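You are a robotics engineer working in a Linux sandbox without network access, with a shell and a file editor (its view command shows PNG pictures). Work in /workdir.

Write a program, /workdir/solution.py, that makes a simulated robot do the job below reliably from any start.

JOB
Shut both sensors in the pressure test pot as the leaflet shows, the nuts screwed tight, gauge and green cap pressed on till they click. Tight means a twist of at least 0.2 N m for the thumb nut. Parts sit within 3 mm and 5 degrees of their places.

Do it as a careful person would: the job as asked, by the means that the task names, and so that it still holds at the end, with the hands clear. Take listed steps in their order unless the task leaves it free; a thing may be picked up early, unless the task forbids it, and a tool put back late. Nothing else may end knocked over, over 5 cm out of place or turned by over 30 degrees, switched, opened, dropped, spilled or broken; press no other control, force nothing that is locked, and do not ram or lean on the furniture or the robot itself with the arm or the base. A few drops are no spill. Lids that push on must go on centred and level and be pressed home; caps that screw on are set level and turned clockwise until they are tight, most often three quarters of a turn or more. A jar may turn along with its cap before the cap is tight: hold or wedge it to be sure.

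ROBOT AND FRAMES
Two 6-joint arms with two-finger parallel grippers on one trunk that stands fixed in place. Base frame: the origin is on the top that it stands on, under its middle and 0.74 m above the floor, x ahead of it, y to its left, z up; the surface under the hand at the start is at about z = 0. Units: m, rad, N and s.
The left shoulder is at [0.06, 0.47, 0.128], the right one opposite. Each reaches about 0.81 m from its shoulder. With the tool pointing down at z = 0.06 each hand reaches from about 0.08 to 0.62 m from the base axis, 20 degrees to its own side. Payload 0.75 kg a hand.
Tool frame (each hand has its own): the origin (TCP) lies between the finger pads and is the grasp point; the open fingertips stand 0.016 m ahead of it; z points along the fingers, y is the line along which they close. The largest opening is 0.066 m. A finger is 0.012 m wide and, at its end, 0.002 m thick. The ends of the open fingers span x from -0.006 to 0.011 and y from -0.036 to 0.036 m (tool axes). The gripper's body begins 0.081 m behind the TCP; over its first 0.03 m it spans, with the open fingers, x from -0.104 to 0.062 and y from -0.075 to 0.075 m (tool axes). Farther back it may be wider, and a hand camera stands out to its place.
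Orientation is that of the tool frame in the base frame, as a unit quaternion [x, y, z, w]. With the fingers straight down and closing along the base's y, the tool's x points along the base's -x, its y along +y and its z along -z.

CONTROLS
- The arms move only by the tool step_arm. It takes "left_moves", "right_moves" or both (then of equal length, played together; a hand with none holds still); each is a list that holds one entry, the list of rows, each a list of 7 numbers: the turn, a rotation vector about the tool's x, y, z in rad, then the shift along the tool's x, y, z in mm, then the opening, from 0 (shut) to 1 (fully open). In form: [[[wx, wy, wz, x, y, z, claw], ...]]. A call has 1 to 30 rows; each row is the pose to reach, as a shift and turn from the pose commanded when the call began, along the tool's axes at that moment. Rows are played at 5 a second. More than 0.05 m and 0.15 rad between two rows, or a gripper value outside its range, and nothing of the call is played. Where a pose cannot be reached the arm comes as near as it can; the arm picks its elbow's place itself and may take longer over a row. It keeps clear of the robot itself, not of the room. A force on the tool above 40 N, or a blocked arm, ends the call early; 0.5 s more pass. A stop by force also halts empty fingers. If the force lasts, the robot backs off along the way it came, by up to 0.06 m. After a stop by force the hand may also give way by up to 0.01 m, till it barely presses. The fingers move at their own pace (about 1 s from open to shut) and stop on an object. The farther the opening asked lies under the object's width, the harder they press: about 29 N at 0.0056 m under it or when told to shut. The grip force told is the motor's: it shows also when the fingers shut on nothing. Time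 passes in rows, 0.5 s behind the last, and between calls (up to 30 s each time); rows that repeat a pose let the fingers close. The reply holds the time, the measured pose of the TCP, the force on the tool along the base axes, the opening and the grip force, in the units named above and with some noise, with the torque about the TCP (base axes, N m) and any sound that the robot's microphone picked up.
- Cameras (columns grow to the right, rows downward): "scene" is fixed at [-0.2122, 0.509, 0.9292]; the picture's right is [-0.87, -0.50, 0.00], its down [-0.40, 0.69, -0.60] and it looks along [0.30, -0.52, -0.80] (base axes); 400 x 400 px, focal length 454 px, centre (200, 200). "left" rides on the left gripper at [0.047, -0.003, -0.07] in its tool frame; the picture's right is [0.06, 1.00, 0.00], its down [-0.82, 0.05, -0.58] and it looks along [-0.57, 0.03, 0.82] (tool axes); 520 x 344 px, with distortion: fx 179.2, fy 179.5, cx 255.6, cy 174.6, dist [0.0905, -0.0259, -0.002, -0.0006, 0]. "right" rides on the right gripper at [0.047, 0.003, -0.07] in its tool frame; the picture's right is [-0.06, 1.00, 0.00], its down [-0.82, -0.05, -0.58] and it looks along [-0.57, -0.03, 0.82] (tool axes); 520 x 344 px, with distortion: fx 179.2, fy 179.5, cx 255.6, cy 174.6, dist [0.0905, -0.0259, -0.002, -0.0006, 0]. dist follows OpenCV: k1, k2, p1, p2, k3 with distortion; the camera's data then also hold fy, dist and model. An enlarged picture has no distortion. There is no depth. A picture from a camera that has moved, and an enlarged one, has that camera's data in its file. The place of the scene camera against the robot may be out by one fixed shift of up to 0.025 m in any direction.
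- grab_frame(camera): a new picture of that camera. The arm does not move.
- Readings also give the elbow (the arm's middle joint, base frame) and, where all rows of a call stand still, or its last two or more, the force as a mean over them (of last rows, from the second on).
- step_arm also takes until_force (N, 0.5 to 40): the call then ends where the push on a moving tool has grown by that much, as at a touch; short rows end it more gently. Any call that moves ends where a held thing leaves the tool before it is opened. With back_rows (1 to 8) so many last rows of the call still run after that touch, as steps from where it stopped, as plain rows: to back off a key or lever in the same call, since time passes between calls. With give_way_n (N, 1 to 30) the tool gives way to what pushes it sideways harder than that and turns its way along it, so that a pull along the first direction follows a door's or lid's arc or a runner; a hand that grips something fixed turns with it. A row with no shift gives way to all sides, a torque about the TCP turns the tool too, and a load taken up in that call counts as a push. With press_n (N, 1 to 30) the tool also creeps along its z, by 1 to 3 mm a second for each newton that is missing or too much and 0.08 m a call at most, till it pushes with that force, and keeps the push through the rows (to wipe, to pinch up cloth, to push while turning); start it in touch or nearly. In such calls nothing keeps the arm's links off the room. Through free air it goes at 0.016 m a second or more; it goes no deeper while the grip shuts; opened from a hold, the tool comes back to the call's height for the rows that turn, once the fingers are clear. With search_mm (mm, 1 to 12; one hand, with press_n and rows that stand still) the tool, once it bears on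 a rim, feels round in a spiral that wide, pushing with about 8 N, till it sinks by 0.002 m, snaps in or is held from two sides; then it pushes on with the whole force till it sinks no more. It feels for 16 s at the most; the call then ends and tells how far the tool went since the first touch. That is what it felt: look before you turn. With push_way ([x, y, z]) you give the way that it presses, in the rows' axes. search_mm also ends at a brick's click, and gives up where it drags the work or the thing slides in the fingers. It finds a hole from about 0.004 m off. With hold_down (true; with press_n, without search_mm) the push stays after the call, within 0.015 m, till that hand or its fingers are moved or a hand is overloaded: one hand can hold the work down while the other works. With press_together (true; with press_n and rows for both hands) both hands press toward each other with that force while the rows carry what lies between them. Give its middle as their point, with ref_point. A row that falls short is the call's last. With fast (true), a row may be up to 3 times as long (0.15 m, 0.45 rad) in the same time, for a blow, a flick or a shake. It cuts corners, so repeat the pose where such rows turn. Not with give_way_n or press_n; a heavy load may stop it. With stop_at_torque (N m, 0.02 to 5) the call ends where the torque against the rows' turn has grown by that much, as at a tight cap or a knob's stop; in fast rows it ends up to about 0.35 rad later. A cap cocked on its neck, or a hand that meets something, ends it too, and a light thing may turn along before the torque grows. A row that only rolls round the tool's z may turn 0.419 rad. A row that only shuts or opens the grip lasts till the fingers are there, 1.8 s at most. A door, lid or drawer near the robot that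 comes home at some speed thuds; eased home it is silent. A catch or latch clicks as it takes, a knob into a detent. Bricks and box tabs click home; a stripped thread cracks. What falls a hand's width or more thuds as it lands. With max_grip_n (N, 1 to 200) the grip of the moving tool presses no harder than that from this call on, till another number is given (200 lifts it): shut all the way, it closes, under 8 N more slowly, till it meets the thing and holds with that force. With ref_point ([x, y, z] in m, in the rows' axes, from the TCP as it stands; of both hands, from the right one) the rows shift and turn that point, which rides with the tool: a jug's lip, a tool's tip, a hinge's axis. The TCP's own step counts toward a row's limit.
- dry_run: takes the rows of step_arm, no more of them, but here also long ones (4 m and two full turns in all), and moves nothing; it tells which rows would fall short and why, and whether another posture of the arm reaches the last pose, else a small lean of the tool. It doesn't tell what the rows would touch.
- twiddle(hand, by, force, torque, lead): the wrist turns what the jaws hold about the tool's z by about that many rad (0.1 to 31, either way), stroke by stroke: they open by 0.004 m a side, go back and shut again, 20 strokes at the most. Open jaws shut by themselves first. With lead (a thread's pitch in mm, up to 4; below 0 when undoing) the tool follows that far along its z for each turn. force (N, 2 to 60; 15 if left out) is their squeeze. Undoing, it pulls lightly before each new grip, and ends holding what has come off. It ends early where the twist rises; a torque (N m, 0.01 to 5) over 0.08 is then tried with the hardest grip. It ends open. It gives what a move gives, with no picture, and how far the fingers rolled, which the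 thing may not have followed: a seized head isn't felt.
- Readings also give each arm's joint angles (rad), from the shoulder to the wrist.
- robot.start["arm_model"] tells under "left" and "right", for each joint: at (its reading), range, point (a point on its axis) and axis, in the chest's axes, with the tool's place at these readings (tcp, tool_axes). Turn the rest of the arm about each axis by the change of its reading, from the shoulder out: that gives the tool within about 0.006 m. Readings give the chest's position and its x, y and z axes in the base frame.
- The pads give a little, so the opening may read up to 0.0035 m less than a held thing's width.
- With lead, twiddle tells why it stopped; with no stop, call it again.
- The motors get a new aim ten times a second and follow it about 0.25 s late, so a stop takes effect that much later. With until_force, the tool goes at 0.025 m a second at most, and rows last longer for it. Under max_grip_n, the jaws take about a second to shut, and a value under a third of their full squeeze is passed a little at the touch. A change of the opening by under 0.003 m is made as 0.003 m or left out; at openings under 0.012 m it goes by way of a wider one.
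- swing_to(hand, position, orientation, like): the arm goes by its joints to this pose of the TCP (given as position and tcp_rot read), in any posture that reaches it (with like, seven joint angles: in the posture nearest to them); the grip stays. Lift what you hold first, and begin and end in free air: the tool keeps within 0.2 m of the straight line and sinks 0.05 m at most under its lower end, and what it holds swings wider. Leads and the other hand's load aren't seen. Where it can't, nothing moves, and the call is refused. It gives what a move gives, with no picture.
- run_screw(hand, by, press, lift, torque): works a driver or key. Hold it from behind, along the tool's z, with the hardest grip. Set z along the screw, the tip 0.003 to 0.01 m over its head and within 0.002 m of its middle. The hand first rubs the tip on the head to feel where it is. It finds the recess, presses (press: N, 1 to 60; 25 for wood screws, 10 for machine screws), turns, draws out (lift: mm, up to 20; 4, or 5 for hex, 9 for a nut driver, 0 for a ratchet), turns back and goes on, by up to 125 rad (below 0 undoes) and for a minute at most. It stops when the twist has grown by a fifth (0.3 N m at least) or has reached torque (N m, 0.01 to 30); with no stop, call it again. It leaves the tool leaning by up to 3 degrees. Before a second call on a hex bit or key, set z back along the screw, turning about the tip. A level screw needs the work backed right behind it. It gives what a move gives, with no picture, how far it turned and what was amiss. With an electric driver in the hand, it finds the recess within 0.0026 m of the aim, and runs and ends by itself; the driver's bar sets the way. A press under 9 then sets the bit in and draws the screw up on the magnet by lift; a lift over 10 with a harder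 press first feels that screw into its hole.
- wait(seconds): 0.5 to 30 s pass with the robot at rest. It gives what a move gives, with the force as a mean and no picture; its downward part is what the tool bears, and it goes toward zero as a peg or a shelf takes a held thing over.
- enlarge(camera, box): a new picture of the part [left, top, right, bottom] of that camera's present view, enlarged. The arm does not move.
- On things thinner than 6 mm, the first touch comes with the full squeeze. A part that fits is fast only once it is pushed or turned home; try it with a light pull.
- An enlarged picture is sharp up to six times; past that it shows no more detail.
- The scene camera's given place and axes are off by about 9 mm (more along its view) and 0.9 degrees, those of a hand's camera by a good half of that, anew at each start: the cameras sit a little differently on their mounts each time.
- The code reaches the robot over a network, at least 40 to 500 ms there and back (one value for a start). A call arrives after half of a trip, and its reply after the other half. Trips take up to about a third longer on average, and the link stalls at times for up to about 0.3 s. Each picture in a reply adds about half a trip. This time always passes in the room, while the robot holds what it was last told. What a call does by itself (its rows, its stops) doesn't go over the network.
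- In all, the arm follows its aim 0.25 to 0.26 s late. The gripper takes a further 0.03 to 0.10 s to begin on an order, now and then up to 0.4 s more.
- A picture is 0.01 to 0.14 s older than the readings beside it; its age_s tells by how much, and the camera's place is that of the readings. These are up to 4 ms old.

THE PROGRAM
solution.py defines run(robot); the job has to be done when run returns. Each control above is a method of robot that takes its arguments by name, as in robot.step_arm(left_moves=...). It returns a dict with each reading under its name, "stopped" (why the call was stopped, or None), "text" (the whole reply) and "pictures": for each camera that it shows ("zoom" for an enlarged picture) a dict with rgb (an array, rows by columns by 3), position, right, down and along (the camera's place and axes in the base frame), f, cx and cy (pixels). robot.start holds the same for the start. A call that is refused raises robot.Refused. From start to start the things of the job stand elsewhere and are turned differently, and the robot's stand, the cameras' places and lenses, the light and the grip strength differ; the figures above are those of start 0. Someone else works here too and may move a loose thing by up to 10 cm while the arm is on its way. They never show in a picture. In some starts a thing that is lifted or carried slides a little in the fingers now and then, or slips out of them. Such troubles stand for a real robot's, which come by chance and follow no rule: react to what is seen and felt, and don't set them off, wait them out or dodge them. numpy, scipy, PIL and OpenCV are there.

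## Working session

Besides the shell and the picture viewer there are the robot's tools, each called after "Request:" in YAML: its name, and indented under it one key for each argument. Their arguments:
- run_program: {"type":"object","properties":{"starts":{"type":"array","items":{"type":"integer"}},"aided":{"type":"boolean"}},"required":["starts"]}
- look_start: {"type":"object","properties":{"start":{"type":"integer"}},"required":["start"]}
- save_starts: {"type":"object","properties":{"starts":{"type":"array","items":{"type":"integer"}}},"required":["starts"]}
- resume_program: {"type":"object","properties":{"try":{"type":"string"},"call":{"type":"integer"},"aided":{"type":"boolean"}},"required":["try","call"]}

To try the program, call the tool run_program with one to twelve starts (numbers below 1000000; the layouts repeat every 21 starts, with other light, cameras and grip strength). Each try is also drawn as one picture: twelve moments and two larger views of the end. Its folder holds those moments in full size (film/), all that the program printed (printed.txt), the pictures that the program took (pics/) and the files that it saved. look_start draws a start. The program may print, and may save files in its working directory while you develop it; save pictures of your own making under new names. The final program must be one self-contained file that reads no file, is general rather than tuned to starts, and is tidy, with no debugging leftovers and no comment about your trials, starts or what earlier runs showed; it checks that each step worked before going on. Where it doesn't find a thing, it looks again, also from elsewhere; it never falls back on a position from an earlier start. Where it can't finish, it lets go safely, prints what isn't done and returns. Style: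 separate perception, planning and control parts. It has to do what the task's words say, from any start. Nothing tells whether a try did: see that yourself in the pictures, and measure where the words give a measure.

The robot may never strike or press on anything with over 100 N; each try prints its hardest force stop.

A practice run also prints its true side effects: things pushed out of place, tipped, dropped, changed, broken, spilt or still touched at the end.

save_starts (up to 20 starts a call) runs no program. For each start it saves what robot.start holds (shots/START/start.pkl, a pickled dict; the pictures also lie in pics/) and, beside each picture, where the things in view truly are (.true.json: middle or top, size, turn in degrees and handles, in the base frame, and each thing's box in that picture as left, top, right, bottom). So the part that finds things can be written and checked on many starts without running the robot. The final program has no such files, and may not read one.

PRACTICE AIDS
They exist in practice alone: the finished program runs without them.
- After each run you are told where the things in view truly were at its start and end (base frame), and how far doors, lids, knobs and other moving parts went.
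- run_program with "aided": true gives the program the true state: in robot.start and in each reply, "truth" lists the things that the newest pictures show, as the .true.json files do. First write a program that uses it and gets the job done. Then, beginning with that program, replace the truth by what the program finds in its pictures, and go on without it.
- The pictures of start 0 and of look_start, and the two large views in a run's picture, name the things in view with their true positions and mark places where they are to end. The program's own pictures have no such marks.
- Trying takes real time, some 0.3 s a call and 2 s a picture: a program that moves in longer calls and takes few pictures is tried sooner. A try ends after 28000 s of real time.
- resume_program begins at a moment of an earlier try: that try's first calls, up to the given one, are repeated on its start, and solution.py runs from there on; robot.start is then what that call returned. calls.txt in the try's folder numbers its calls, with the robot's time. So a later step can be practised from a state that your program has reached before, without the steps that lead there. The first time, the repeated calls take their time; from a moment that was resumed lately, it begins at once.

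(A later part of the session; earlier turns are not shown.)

```bash
cd /workdir && cat m.sh; ls runs/038_start1/pics | head -40; ls runs/038_start3/*.jpg | head -40
```

```text
#!/bin/bash
# m.sh run cols n1 n2 ... : montage of fit pictures (f) or raw (prefix r)
python3 - "$@" <<'PY'
import sys,cv2,glob,numpy as np
sys.path.insert(0,'/workdir')
if any(a[0]=='r' for a in sys.argv[3:]):
    from lab import replay
    R={n:r.get('file') for n,k,kw,r in replay(sys.argv[1])}
run=glob.glob('/workdir/runs/%s*'%sys.argv[1])[0]; cols=int(sys.argv[2]); ims=[]
for a in sys.argv[3:]:
    f=R[int(a[1:])] if a[0]=='r' else '%s/fit_%03d.jpg'%(run,int(a))
    im=cv2.imread(f); im=np.zeros((347,520,3),np.uint8) if im is None else im; im=cv2.resize(im,(520,347)) if im.shape[:2]!=(347,520) else im
    im=(255*(im/255.)**0.75).astype(np.uint8); cv2.putText(im,a,(3,14),0,0.5,(0,255,255),1); ims.append(im)
while len(ims)%cols: ims.append(ims[0]*0)
cv2.imwrite('/workdir/v/a.png',np.vstack([np.hstack(ims[i:i+cols]) for i in range(0,len(ims),cols)]))
PY
000_left.json
000_left.png
000_right.json
000_right.png
000_scene.json
000_scene.png
002_zoom.json
002_zoom.png
004_zoom.json
004_zoom.png
007_zoom.json
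007_zoom.png
010_zoom.json
010_zoom.png
013_zoom.json
013_zoom.png
015_zoom.json
015_zoom.png
018_zoom.json
018_zoom.png
020_zoom.json
020_zoom.png
024_zoom.json
024_zoom.png
026_zoom.json
026_zoom.png
027_zoom.json
027_zoom.png
033_zoom.json
033_zoom.png
036_zoom.json
036_zoom.png
056_zoom.json
056_zoom.png
058_zoom.json
058_zoom.png
061_zoom.json
061_zoom.png
067_zoom.json
067_zoom.png
runs/038_start3/fit_006.jpg
runs/038_start3/fit_008.jpg
runs/038_start3/fit_010.jpg
runs/038_start3/fit_012.jpg
runs/038_start3/fit_014.jpg
runs/038_start3/fit_016.jpg
runs/038_start3/fit_018.jpg
runs/038_start3/fit_020.jpg
runs/038_start3/fit_021.jpg
runs/038_start3/fit_023.jpg
runs/038_start3/fit_027.jpg
runs/038_start3/fit_030.jpg
runs/038_start3/fit_038.jpg
runs/038_start3/fit_040.jpg
runs/038_start3/fit_041.jpg
runs/038_start3/fit_046.jpg
runs/038_start3/fit_047.jpg
runs/038_start3/fit_054.jpg
runs/038_start3/fit_055.jpg
runs/038_start3/fit_059.jpg
runs/038_start3/fit_062.jpg
runs/038_start3/fit_067.jpg
runs/038_start3/fit_070.jpg
runs/038_start3/fit_071.jpg
runs/038_start3/fit_074.jpg
runs/038_start3/fit_075.jpg
runs/038_start3/fit_080.jpg
runs/038_start3/fit_085.jpg
runs/038_start3/fit_086.jpg
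runs/038_start3/fit_090.jpg
runs/038_start3/fit_091.jpg
runs/038_start3/fit_096.jpg
runs/038_start3/fit_101.jpg
runs/038_start3/fit_102.jpg
runs/038_start3/fit_111.jpg
runs/038_start3/fit_112.jpg
runs/038_start3/fit_117.jpg
runs/038_start3/fit_122.jpg
runs/038_start3/fit_123.jpg
runs/038_start3/fit_129.jpg
```

```bash
cd /workdir && python3 - <<'E'
import cv2,numpy as np
fs=['runs/038_start1/fit_025.jpg','runs/038_start1/fit_028.jpg','runs/038_start1/fit_052.jpg','runs/038_start1/fit_081.jpg','runs/038_start3/fit_074.jpg','runs/038_start3/fit_075.jpg']
ims=[cv2.resize(cv2.imread(f),(780,520)) for f in fs]
ims=[(255*(im/255.)**0.75).astype(np.uint8) for im in ims]
cv2.imwrite('v/a.png',np.vstack([np.hstack(ims[i:i+2]) for i in range(0,6,2)]))
E
```

```text
(no output)
```

View /workdir/v/a.png

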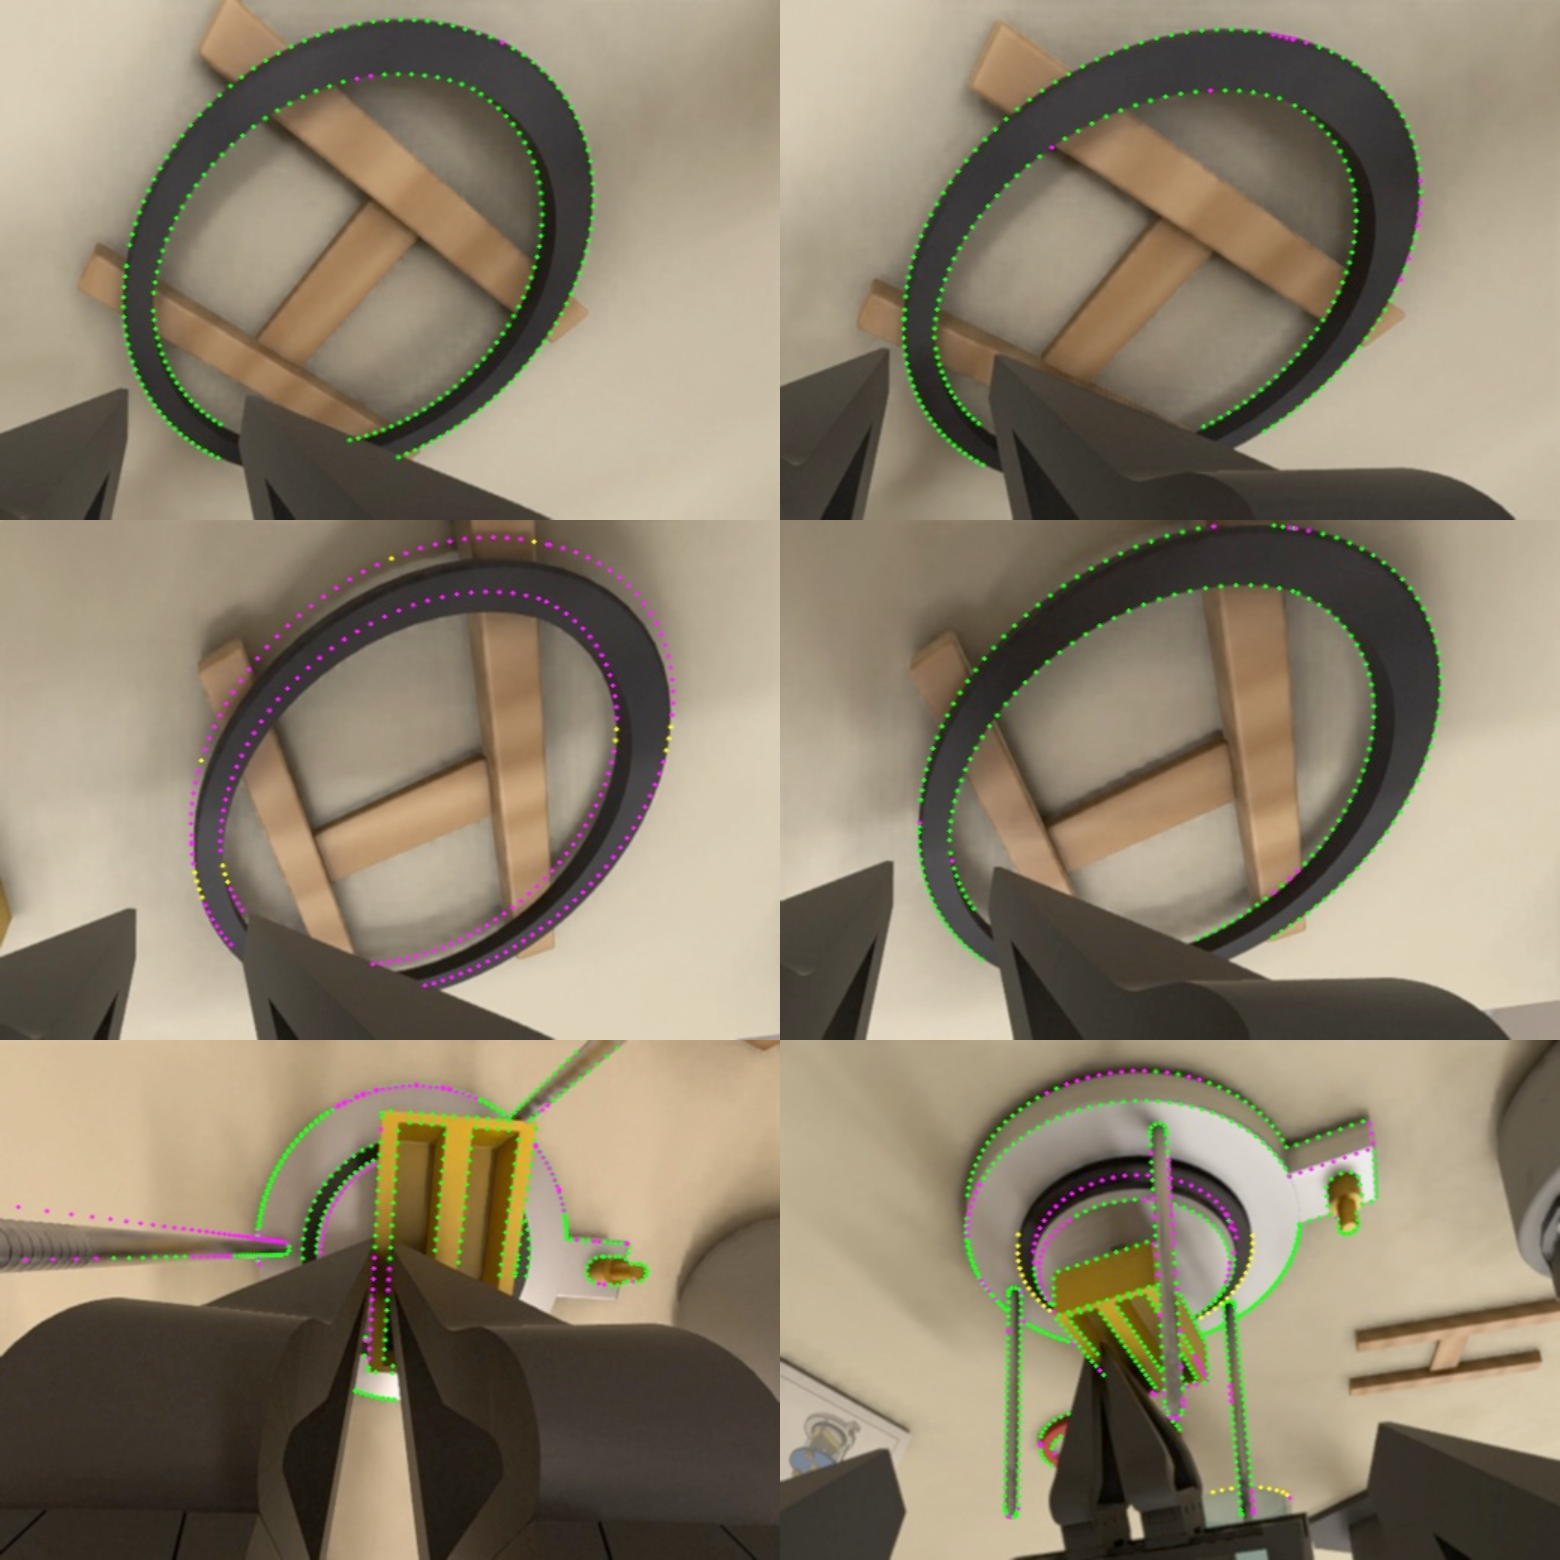

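```bash
cd /workdir && grep -v '\]   look\|votes\|stock\|CHECKP' runs/038_start0/log.txt | cut -c1-175 | head -190
```

```text
[21|49s] errors upper seal [ 2. -1. -1.] lower seal [ 1. -1.  0.] cradle [1. 0. 0.] barrel [ 2. -1.  0.] base [ 1. -2.  0.] lid [ 1. -2. -0.] gauge [ 1. -3.  0.] nut 1 [ 1. -3
[21|49s]    left [ 0.94  0.74 -0.38 -2.48 -0.2   1.41 -0.    0.37 -0.11 -0.36 -0.41  0.  ] cam [ 0.25  0.08  0.24 -6.09 -1.47  1.84] fr [ 0.38 -1.51 -1.31  2.07 -4.11 -1.93] [
[21|49s]    right [ 0.88  0.26  0.25 -2.71 -0.45 -0.02  0.    0.24 -0.24 -0.1  -0.3  -0.  ] cam [ 0.2  -0.06 -0.51  3.78  1.2  -5.05] fr [-1.38  0.68 -0.42  0.33 -2.18 -1.51] 
[21|49s] ===== put in the lower seal
[22|58s] pick lower seal left at [ 44.07 190.83  26.03] lean 10 q [ 1.49  0.01  2.29  0.25  0.9  -2.06]
[33|80s] held: width 6.5 vs plan [-0.24  0.08 -2.8   1.02 -0.4  -0.29]
[36|86s] inspect lower seal [  1.12  -2.5  128.69] tilt 0.15 change [-0.07 -0.25  0.17 -0.18 -0.84  3.16]
[41|96s] inspect lower seal [ 0.06 -0.51 19.31] tilt 4.58 change [ 0.07  0.07  0.07 -0.18 -0.84  0.2 ]
[44|104s] release lower seal [-1.36 -0.05  6.81] F [-2.3, 5.5, -2.1]
[48|107s] DONE? lower seal [-0.27 -0.45 -0.98] tilt 0.5 yaw 89.9 truth {'centre': [0.21, -0.021, 0.017], 'yaw': -76.0, 'tilt': 0, 'foot_top_z': [0.014, 0.02]}
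[48|107s] ===== put in the cradle
[49|111s] pick cradle left at [-29.36 251.71  24.49] lean 15 q [1.88 0.02 2.31 0.14 1.05 0.27]
[62|139s] held: width 3.4 vs plan [ 0.13 -0.1  -0.01  0.36  0.03  0.32]
[66|152s] inspect cradle [ -1.5   -1.28 114.33] tilt 0.86 change [ 0.53  0.2   0.11 -0.02 -0.76 -0.2 ]
[70|160s] inspect cradle [-0.42 -0.65  9.72] tilt 0.24 change [-0.01  0.03 -0.    0.31 -0.49  0.14]
[74|170s]   peck cradle [3.02 0.06 3.02] F [1.7, -4.5, 2.9]
[75|173s]   peck cradle [0.01 0.22 2.43] F [-0.1, -1.9, -0.2]
[78|175s] inspect cradle [-0.4  -0.99  7.33] tilt 0.37 change [-0.16  0.3   0.01 -0.81 -0.59 -0.04]
[82|185s]   peck cradle [-0.16  0.04  2.94] F [-1.2, 3.1, -1.7]
[83|188s]   peck cradle [0.35 0.37 0.15] F [-1.1, 2.7, -2.0]
[85|188s] inspect cradle [-0.41 -0.57 -0.07] tilt 0.13 change [ 0.01  0.09 -0.03 -0.76 -0.94 -0.22]
[85|188s] release cradle [-0.41 -0.57 -0.07] F [-1.1, 2.7, -2.0]
[89|193s] DONE? cradle [-0.47 -0.5  -0.47] tilt 0.1 yaw -0.1 truth {'centre': [0.21, -0.021, 0.036], 'yaw': 90.0, 'tilt': 0, 'foot_top_z': [0.026, 0.046]}
[89|193s] ===== put in the sensor 1
[92|205s] pick sensor 1 right at [  70.38 -174.53   69.8 ] lean 0 q [ 1.52 -0.07  2.2   0.05  1.01 -0.42]
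[103|223s] held: width 7.0 vs plan [ 0.37  0.09 -0.15 -1.04  0.51  1.62]
[106|229s] inspect sensor 1 [  1.77   0.35 110.12] tilt 0.39 change [ 0.44  0.1  -0.17  0.11  1.07  1.24]
[111|239s] inspect sensor 1 [ 1.36 -1.34 19.28] tilt 0.25 change [-0.01 -0.23  0.27  0.9   0.31 -0.08]
[114|247s]   peck sensor 1 [-0.56  0.33 12.86] F [-0.1, -0.2, 3.9]
[115|250s]   peck sensor 1 [-1.65  0.1  12.98] F [1.6, 2.1, 4.7]
[118|251s] inspect sensor 1 [-2.2  -1.15 18.77] tilt 0.07 change [-0.17 -0.07  0.25  0.61 -0.62 -0.19]
[121|260s]   peck sensor 1 [ 0.85 -0.66 12.83] F [-2.4, -6.2, -2.3]
[122|262s]   peck sensor 1 [0.82 0.48 9.26] F [-0.7, -2.9, -3.3]
[125|265s] inspect sensor 1 [ 1.09 -0.67  0.02] tilt 0.17 change [ 0.19  0.09 -0.04  1.12  0.2   0.1 ]
[125|265s] release sensor 1 [ 1.09 -0.67  0.02] F [0.2, -1.1, -0.3]
[129|270s] DONE? sensor 1 [ 0.95 -1.26 -0.07] tilt 0.6 yaw -0.0 truth {'centre': [0.22, -0.023, 0.067], 'yaw': -90.0, 'tilt': 0, 'foot_top_z': [0.033, 0.101]}
[129|270s] ===== put in the sensor 2
[130|276s] pick sensor 2 right at [  36.81 -189.43   69.95] lean 0 q [ 1.63 -0.12  2.25  0.05  1.   -1.11]
[142|299s] held: width 7.0 vs plan [ 0.15  0.31 -0.3  -1.07 -0.59 -0.46]
[145|304s] inspect sensor 2 [  0.81   0.09 109.32] tilt 0.27 change [-0.1  -0.11  0.08  0.32  0.59  0.34]
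[149|312s] inspect sensor 2 [-1.8   0.43 18.61] tilt 0.50 change [ 0.09  0.36  0.06 -0.62  0.83 -0.15]
[151|318s]   peck sensor 2 [ 0.18 -0.16 12.49] F [-0.4, -1.6, 0.6]
[152|321s]   peck sensor 2 [ 1.83 -1.33  9.2 ] F [-1.3, -5.6, -3.9]
[155|323s] inspect sensor 2 [ 0.95 -0.62 -0.14] tilt 0.32 change [0.02 0.08 0.15 1.13 0.37 0.18]
[155|323s] release sensor 2 [ 0.95 -0.62 -0.14] F [-1.6, -2.4, -2.5]
[159|328s] DONE? sensor 2 [ 0.64 -0.11  0.05] tilt 0.6 yaw 0.3 truth {'centre': [0.2, -0.023, 0.067], 'yaw': -90.0, 'tilt': 0, 'foot_top_z': [0.033, 0.101]}
[159|328s] ===== put in the barrel
[161|338s] pick barrel left at [221.98 340.85  86.9 ] lean 15 q [ 0.62 -0.59  2.6   0.09  0.87 -0.19]
[172|356s] held: width 4.4 vs plan [ 0.36 -0.42 -3.43 -0.34  1.54 -0.68]
[175|362s] inspect barrel [  0.28   1.31 119.06] tilt 0.61 change [ 0.18 -0.17 -0.03 -0.65 -0.03 -0.31]
[180|372s] inspect barrel [-0.72 -0.5  13.91] tilt 0.42 change [ 0.32 -0.32  0.13  0.09 -0.27 -0.19]
[184|383s]   peck barrel [0.11 0.9  1.21] F [2.0, -4.3, -0.8]
[187|385s] inspect barrel [0.74 0.06 1.73] tilt 0.16 change [ 0.03 -0.13  0.04 -0.63 -0.27  0.42]
[187|385s] release barrel [0.74 0.06 1.73] F [0.8, -2.7, 1.1]
[191|389s] DONE? barrel [ 0.08  0.49 -0.45] tilt 0.2 yaw 90.0 truth {'centre': [0.211, -0.022, 0.065], 'yaw': -89.0, 'tilt': 0, 'foot_top_z': [0.02, 0.11]}
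[191|389s] ===== put in the upper seal
[192|394s] pick upper seal left at [204.26 179.96  16.99] lean 0 q [ 1.09  0.12  2.16  0.05  0.85 -0.73]
[203|414s] held: width 7.8 vs plan [-0.1   0.    0.01 -0.89 -3.06  0.34]
[206|419s] inspect upper seal [ 1.63 -0.58 36.39] tilt 0.35 change [ 0.18 -0.08  0.06 -0.36 -1.15  0.33]
[210|425s] inspect upper seal [ 1.38 -1.01 12.77] tilt 0.21 change [ 0.02 -0.22  0.07 -0.2  -1.06  0.12]
[212|431s]   peck upper seal [-0.45  0.4   3.49] F [1.9, -6.8, 4.2]
[214|431s] inspect upper seal [ 0.32 -0.4   3.76] tilt 0.49 change [-0.04 -0.56 -0.   -0.31 -1.07  0.27]
[214|431s] release upper seal [ 0.32 -0.4   3.76] F [1.9, -6.8, 4.2]
[218|436s] DONE? upper seal [-0.01 -0.15  0.02] tilt 0.3 yaw 60.0 truth {'centre': [0.21, -0.022, 0.109], 'yaw': -120.0, 'tilt': 0, 'foot_top_z': [0.105, 0.113]}
[218|436s] ===== put in the lid
[220|444s] pick lid right at [ 274.37 -216.38   32.81] lean 0 q [0.85 0.11 2.12 0.05 0.91 1.91]
[232|467s] held: width 20.3 vs plan [-0.17  0.    0.04 -0.04  0.4   0.49]
[235|473s] inspect lid [-0.07 -0.76 30.15] tilt 0.48 change [-0.07  0.09 -1.94  0.55 -0.22 -0.22]
[239|478s] inspect lid [-0.55  1.66 21.75] tilt 0.31 change [-0.   -0.02  0.16  0.64 -0.06 -0.42]
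[241|484s]   peck lid [-0.44  0.45 11.12] F [0.3, 0.5, -5.9]
[244|486s] inspect lid [-0.76  0.55 -0.17] tilt 0.28 change [ 0.02  0.05  0.03  0.6  -0.28 -0.39]
[244|486s] release lid [-0.76  0.55 -0.17] F [2.3, 2.5, -1.4]
[248|492s] DONE? lid [-0.54  0.58 -0.18] tilt 0.2 yaw 119.8 truth {'centre': [0.211, -0.021, 0.126], 'yaw': -90.0, 'tilt': 0, 'foot_top_z': [0.108, 0.143]}
[248|492s] ===== put on nut 1
[249|496s] pick nut 1 right at [ 222.89 -369.17   18.09] lean 15 q [ 0.37 -0.12  2.51  0.24  0.96  0.52]
[260|516s] held: width 23.7 vs plan [-1.34 -1.43  0.03  0.88 -0.33 -0.29]
[263|522s] inspect nut 1 [-0.56  1.25 28.54] tilt 0.12 change [ 0.04 -0.04 -0.02 -0.11  0.68  0.35]
[267|528s] inspect nut 1 [-0.64 -0.16 13.31] tilt 0.07 change [ 0.14 -0.09  0.04  0.28  0.55 -0.12]
[269|534s]   peck nut 1 [0.13 0.06 5.99] F [2.6, 3.9, 1.3]
[271|534s] inspect nut 1 [-0.28  0.14  5.89] tilt 0.14 change [ 0.15 -0.1   0.08 -0.13  0.39 -0.1 ]
[271|534s] release nut 1 [-0.28  0.14  5.89] F [2.6, 3.9, 1.3]
[275|539s] DONE? nut 1 [-0.14  0.21  5.63] tilt 0.6 yaw 60.0 truth {'centre': [0.272, -0.022, 0.134], 'yaw': -124.0, 'tilt': 0, 'foot_top_z': [0.127, 0.142]}
[275|539s] ===== run down nut 1
[288|570s] stroke nut 1 right low -2.7 by 5.40 turned 5.39 w 22.6 Tz 0.05  gap 5.26 pot [-0.04  0.1   0.13] lid tilt 0.3
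[297|589s] stroke nut 1 right low -2.7 by 5.40 turned 5.38 w 22.6 Tz 0.0  gap 4.38 pot [-0.16  0.23  0.17] lid tilt 0.3
[304|603s] stroke nut 1 right low -2.7 by 5.40 turned 5.39 w 23.1 Tz 0.07  gap 3.49 pot [-0.15  0.11  0.11] lid tilt 0.3
[311|618s] stroke nut 1 right low -2.7 by 5.40 turned 5.38 w 22.9 Tz 0.02  gap 2.61 pot [-0.25  0.77  0.67] lid tilt 0.3
[319|634s] stroke nut 1 right low -2.7 by 5.40 turned 5.39 w 23.9 Tz 0.0  gap 1.75 pot [-0.18  0.32  0.05] lid tilt 0.2
[328|656s]   settle 1.2 False tries 7 [ 0.68 -1.08 -2.19] 0.37 deg
[332|662s] stroke nut 1 right low -2.7 by 5.40 turned 5.39 w 24.2 Tz 0.0  gap 0.88 pot [-0.08  0.08  0.11] lid tilt 0.2
[333|665s] DONE? nut 1 [-0.08  0.53  0.52] tilt 0.8 yaw 60.0 truth {'centre': [0.273, -0.024, 0.129], 'yaw': -175.0, 'tilt': 0, 'foot_top_z': [0.122, 0.137]}
[333|665s] ===== put on nut 2
[334|668s] pick nut 2 right at [ 169.27 -369.27   18.21] lean 15 q [ 0.74 -0.22  2.61  0.04  1.   -0.02]
[346|691s] held: width 23.7 vs plan [-0.86 -0.59  0.05  0.23 -0.03 -0.74]
[350|701s] inspect nut 2 [ 0.13  2.2  24.92] tilt 0.39 change [-0.01  0.13  0.1  -0.58  0.39  0.22]
[354|707s] inspect nut 2 [-1.23  0.42 15.77] tilt 0.12 change [ 0.08 -0.02  0.05 -0.42  0.42 -0.09]
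[357|715s]   peck nut 2 [ 0.64 -0.37  6.04] F [-1.6, -2.5, -3.4]
[359|715s] inspect nut 2 [0.21 0.19 5.65] tilt 0.44 change [ 0.22 -0.39  0.1  -0.57  0.43 -0.38]
[359|715s] release nut 2 [0.21 0.19 5.65] F [-1.6, -2.5, -3.4]
[363|720s] DONE? nut 2 [-0.14  0.08  5.88] tilt 2.0 yaw -15.0 truth {'centre': [0.181, 0.031, 0.134], 'yaw': -176.0, 'tilt': 0, 'foot_top_z': [0.127, 0.142]}
[363|720s] ===== run down nut 2
[376|753s] stroke nut 2 right low -2.7 by 5.40 turned 5.39 w 24.4 Tz 0.05  gap 5.31 pot [ 0.32  0.23 -0.25] lid tilt 0.2
[384|770s] stroke nut 2 right low -2.7 by 5.40 turned 5.39 w 22.6 Tz 0.04  gap 4.54 pot [ 0.41 -0.23 -1.27] lid tilt 0.2
[391|784s] stroke nut 2 right low -2.7 by 5.40 turned 5.39 w 22.6 Tz 0.03  gap 3.69 pot [-0.23 -0.31 -0.8 ] lid tilt 0.2
[400|803s] stroke nut 2 right low -2.7 by 5.40 turned 5.39 w 22.6 Tz 0.08  gap 2.84 pot [ 0.16 -0.05 -0.13] lid tilt 0.2
[407|818s] stroke nut 2 right low -2.7 by 5.40 turned 5.39 w 22.9 Tz 0.05  gap 1.97 pot [-0.24 -0.32 -0.09] lid tilt 0.2
[420|845s] stroke nut 2 right low -2.7 by 5.40 turned 5.39 w 22.6 Tz 0.04  gap 1.09 pot [-0.39 -0.41 -0.46] lid tilt 0.2
[421|848s] DONE? nut 2 [0.07 0.04 1.02] tilt 1.8 yaw -15.0 truth {'centre': [0.178, 0.032, 0.129], 'yaw': 127.0, 'tilt': 0, 'foot_top_z': [0.122, 0.137]}
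[421|848s] ===== put on nut 3
[422|851s] pick nut 3 right at [ 294.9  -347.86   19.04] lean 0 q [ 0.46 -0.04  2.38  0.05  0.8  -0.31]
[438|885s] held: width 23.9 vs plan [-3.61 -3.67  0.54  0.88 -0.1  -0.53]
[441|890s] inspect nut 3 [-2.04  0.5  24.12] tilt 0.17 change [ 0.26 -0.05  0.05  0.83  0.98 -0.19]
[445|896s] inspect nut 3 [ 1.32 -0.58 16.06] tilt 0.18 change [-0.06  0.05  0.07 -0.32 -0.21 -0.25]
[447|902s]   peck nut 3 [-0.4  -1.27  9.97] F [0.6, 4.4, 5.8]
[448|904s]   peck nut 3 [-0.28  0.61  7.61] F [0.2, 0.3, -2.0]
[451|906s] inspect nut 3 [ 0.16  0.81 16.7 ] tilt 0.69 change [-0.13 -0.13  0.13 -0.07 -0.57 -0.21]
[453|912s]   peck nut 3 [-0.08  0.31  7.15] F [0.6, -1.0, -3.0]
[456|914s] inspect nut 3 [0.43 0.23 6.8 ] tilt 0.34 change [-0.31 -0.08  0.1   0.2  -0.61  0.01]
[456|914s] release nut 3 [0.43 0.23 6.8 ] F [-0.6, 0.2, -6.7]
[460|919s] DONE? nut 3 [0.45 0.43 6.13] tilt 0.8 yaw 90.0 truth {'centre': [0.176, -0.076, 0.134], 'yaw': -69.0, 'tilt': 0, 'foot_top_z': [0.127, 0.142]}
[460|919s] ===== run down nut 3
[473|948s] stroke nut 3 right low -2.7 by 5.40 turned 5.39 w 22.6 Tz 0.0  gap 5.30 pot [-0.05 -0.16 -0.04] lid tilt 0.2
[480|962s] stroke nut 3 right low -2.7 by 5.40 turned 5.38 w 22.9 Tz 0.03  gap 4.50 pot [ 0.01 -0.14 -0.04] lid tilt 0.2
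[487|976s] stroke nut 3 right low -2.7 by 5.40 turned 5.38 w 23.1 Tz 0.06  gap 3.65 pot [-0.    0.1   0.02] lid tilt 0.2
[495|992s] stroke nut 3 right low -2.7 by 5.40 turned 5.39 w 23.9 Tz 0.04  gap 2.76 pot [ 0.    0.   -0.03] lid tilt 0.2
[502|1006s] stroke nut 3 right low -2.7 by 5.40 turned 5.39 w 24.2 Tz 0.02  gap 1.88 pot [-0.    0.09  0.02] lid tilt 0.2
[509|1021s] stroke nut 3 right low -2.7 by 5.40 turned 5.39 w 24.2 Tz 0.07  gap 0.99 pot [-0.06 -0.05 -0.03] lid tilt 0.2
[510|1024s] DONE? nut 3 [0.51 0.49 1.12] tilt 0.3 yaw 90.0 truth {'centre': [0.176, -0.076, 0.129], 'yaw': -119.0, 'tilt': 0, 'foot_top_z': [0.122, 0.137]}
[510|1024s] ===== tighten nut 1
[522|1055s] stroke nut 1 right low -2.7 by 2.70 turned 2.69 w 22.4 Tz 0.07  gap 0.45 pot [ 0.2  -0.03  0.26] lid tilt 0.2
[527|1067s] stroke nut 1 right low -2.7 by 2.70 turned 2.69 w 23.9 Tz 0.08  gap 0.07 pot [-0.    0.11  0.05] lid tilt 0.2
[533|1080s] stroke nut 1 right low -2.7 by 2.70 turned 1.29 w 22.4 Tz -0.03 stop gap -0.08 pot [-0.14  0.15 -0.01] lid tilt 0.2
[534|1083s] DONE? nut 1 [-0.16  0.57 -0.29] tilt 0.5 yaw 60.0 truth {'centre': [0.27, -0.023, 0.128], 'yaw': 172.0, 'tilt': 0, 'foot_top_z': [0.121, 0.136]}
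[534|1083s] ===== tighten nut 2
[545|1108s] stroke nut 2 right low -2.7 by 2.70 turned 2.69 w 23.7 Tz 0.03  gap 0.57 pot [0.   0.03 0.08] lid tilt 0.2
[550|1121s] stroke nut 2 right low -2.7 by 2.70 turned 2.68 w 22.1 Tz 0.25  gap 0.23 pot [-0.04 -0.06  0.02] lid tilt 0.2
[556|1137s] stroke nut 2 right low -2.7 by 2.70 turned 1.82 w 22.4 Tz -0.09 stop gap 0.08 pot [-0.09 -0.19 -0.18] lid tilt 0.2
[557|1140s] DONE? nut 2 [-0.04 -0.04  0.14] tilt 1.2 yaw -15.0 truth {'centre': [0.178, 0.032, 0.128], 'yaw': 108.0, 'tilt': 0, 'foot_top_z': [0.121, 0.136]}
[557|1140s] ===== tighten nut 3
[566|1160s] stroke nut 3 right low -2.7 by 2.70 turned 2.69 w 22.1 Tz 0.08  gap 0.59 pot [-0.06 -0.32 -0.05] lid tilt 0.2
[572|1174s] stroke nut 3 right low -2.7 by 2.70 turned 2.69 w 23.9 Tz 0.07  gap 0.17 pot [ 0.13  0.31 -0.08] lid tilt 0.2
[577|1186s] stroke nut 3 right low -2.7 by 2.70 turned 1.85 w 22.4 Tz -0.04 stop gap 0.03 pot [-2.12 -1.63 -1.54] lid tilt 0.2
[578|1189s] DONE? nut 3 [0.29 0.45 0.18] tilt 0.0 yaw 90.0 truth {'centre': [0.173, -0.073, 0.128], 'yaw': -155.0, 'tilt': 0, 'foot_top_z': [0.121, 0.136]}
[578|1189s] ===== tighten nut 1
[587|1207s] stroke nut 1 right low -2.7 by 2.70 turned 0.57 w 22.6 Tz -0.03 stop gap 0.05 pot [-0.21  0.11 -0.04] lid tilt 0.2
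[588|1210s] DONE? nut 1 [-0.17  0.42 -0.17] tilt 0.4 yaw 60.0 truth {'centre': [0.269, -0.025, 0.128], 'yaw': 169.0, 'tilt': 0, 'foot_top_z': [0.121, 0.136]}
[588|1210s] ===== tighten nut 2
[600|1232s] stroke nut 2 right low -2.7 by 2.70 turned 0.49 w 22.4 Tz -0.14 stop gap -0.00 pot [ 0.04 -0.01  0.1 ] lid tilt 0.2
[601|1235s] DONE? nut 2 [ 0.14 -0.03  0.06] tilt 1.1 yaw -15.0 truth {'centre': [0.179, 0.034, 0.128], 'yaw': 94.0, 'tilt': 0, 'foot_top_z': [0.121, 0.136]}
[601|1235s] ===== tighten nut 3
[610|1250s] stroke nut 3 right low -2.7 by 2.70 turned 0.11 w 22.6 Tz -0.03 stop gap 0.07 pot [-0.19  0.42 -0.12] lid tilt 0.2
[611|1253s] DONE? nut 3 [0.23 0.47 0.21] tilt 0.1 yaw 90.0 truth {'centre': [0.173, -0.073, 0.128], 'yaw': -156.0, 'tilt': 0, 'foot_top_z': [0.121, 0.136]}
[611|1253s] ===== press on the gauge
[612|1256s] pick gauge right at [  81.96 -257.29   44.67] lean 0 q [ 1.45 -0.27  2.51  0.05  0.9  -2.25]
[623|1274s] held: width 48.1 vs plan [ 0.36  0.02  0.01 -0.78 -0.09  0.55]
[626|1280s] inspect gauge [-0.61 -1.56 33.07] tilt 0.32 change [ 0.07  0.01  0.22  0.88 -0.32 -0.12]
[630|1286s] inspect gauge [ 0.41  1.51 21.61] tilt 0.39 change [-0.07  0.06  0.15  1.   -0.71  0.03]
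[633|1294s]   peck gauge [-0.33 -0.48  7.67] F [0.6, 5.4, 0.9]
[636|1296s] inspect gauge [0.05 0.76 1.97] tilt 0.05 change [-0.04 -0.    0.06  0.89 -0.64 -0.23]
[637|1300s]   push 8 [array([-0.75,  0.06,  0.99])] miss [0.11 0.74 0.99] 0.37 deg F [1.4, 9.0, 21.6] 
[638|1301s] HEARD snap
[638|1301s]   push 13 [array([-1.53, -0.08,  0.22])] miss [0.02 1.54 0.22] 0.58 deg F [2.2, 10.4, 23.9] snap
[639|1303s]   push 12 [array([-1.52, -0.02,  0.23])] miss [0.08 1.52 0.23] 0.61 deg F [-1.6, -1.0, 14.0] snap
[640|1304s] release gauge [-1.38  0.01  0.43] F [2.2, 7.3, 0.0]
[644|1308s] DONE? gauge [-0.24  0.25 -0.04] tilt 1.1 yaw 90.0 truth {'centre': [0.207, -0.021, 0.153], 'yaw': -74.0, 'tilt': 0, 'foot_top_z': [0.132, 0.175]}
[644|1308s] ===== press on the cap
[645|1314s] pick cap right at [  97.78 -334.43   20.87] lean 25 q [ 1.48 -0.13  2.56 -0.11  1.12  2.9 ]
[658|1344s] held: width 12.5 vs plan [-1.09  0.62  0.15 -0.55  0.53  0.16]
[661|1351s] inspect cap [ 0.77 -3.35 23.22] tilt 0.54 change [ 0.31 -0.    0.19  0.04 -0.4   0.2 ]
[666|1358s] inspect cap [-0.27 -0.63 18.15] tilt 0.31 change [ 0.26 -0.03  0.09  0.32  0.07  0.07]
[669|1367s]   peck cap [0.31 0.13 8.13] F [-0.6, 3.5, 0.9]
[671|1367s] inspect cap [0.08 0.07 7.8 ] tilt 0.21 change [ 0.2   0.04  0.17  0.24  0.01 -0.33]
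[672|1370s]   push 8 [array([ 1.49, -0.69,  0.93])] miss [-0.8  -1.44 -4.87] 1.36 deg F [2.8, 8.0, 8.1] 
[673|1372s] HEARD snap
[673|1372s]   push 13 [array([ 1.09, -1.02, -0.77])] miss [-1.09 -1.02 -0.76] 2.50 deg F [2.3, 9.6, 17.2] snap
[674|1373s]   push 12 [array([ 1.25, -1.38, -1.16])] miss [-1.46 -1.16 -1.16] 2.48 deg F [2.0, 10.6, 19.9] snap
[675|1375s] release cap [ 1.29 -1.29 -1.19] F [0.5, 7.4, -2.8]
[679|1378s] DONE? cap [ 0.46 -0.1  -0.46] tilt 0.3 yaw -165.0 truth {'centre': [0.116, -0.016, 0.031], 'yaw': 46.0, 'tilt': 0, 'foot_top_z': [0.024, 0.038]}
[685|1397s] The pot is shut.
[685|1397s] errors upper seal [-0. -1. -1.] lower seal [-0. -0. -1.] cradle [-0.  0. -1.] barrel [-0.  0. -1.] base [-1. -0. -0.] lid [ 0. -0. -0.] gauge [ 0. -1. -0.] nut 1 [
[685|1397s]    left [ 0.75  1.22 -0.57 -2.33 -0.12  1.44  0.   -0.26  0.32 -0.36 -0.97  0.  ] cam [ 0.2  -0.01  0.19 -6.06 -1.7   1.72] fr [ -8.63 -10.75   8.85  13.59  -9.08 
[685|1397s]    right [ 0.92  1.03 -0.22 -2.59 -0.33 -0.03  0.   -0.26 -0.01 -0.11 -0.41 -0.  ] cam [ 0.08  0.08 -0.48  3.4   1.17 -5.22] fr [ 11.68   5.34   9.8  -11.37  -2.89
```

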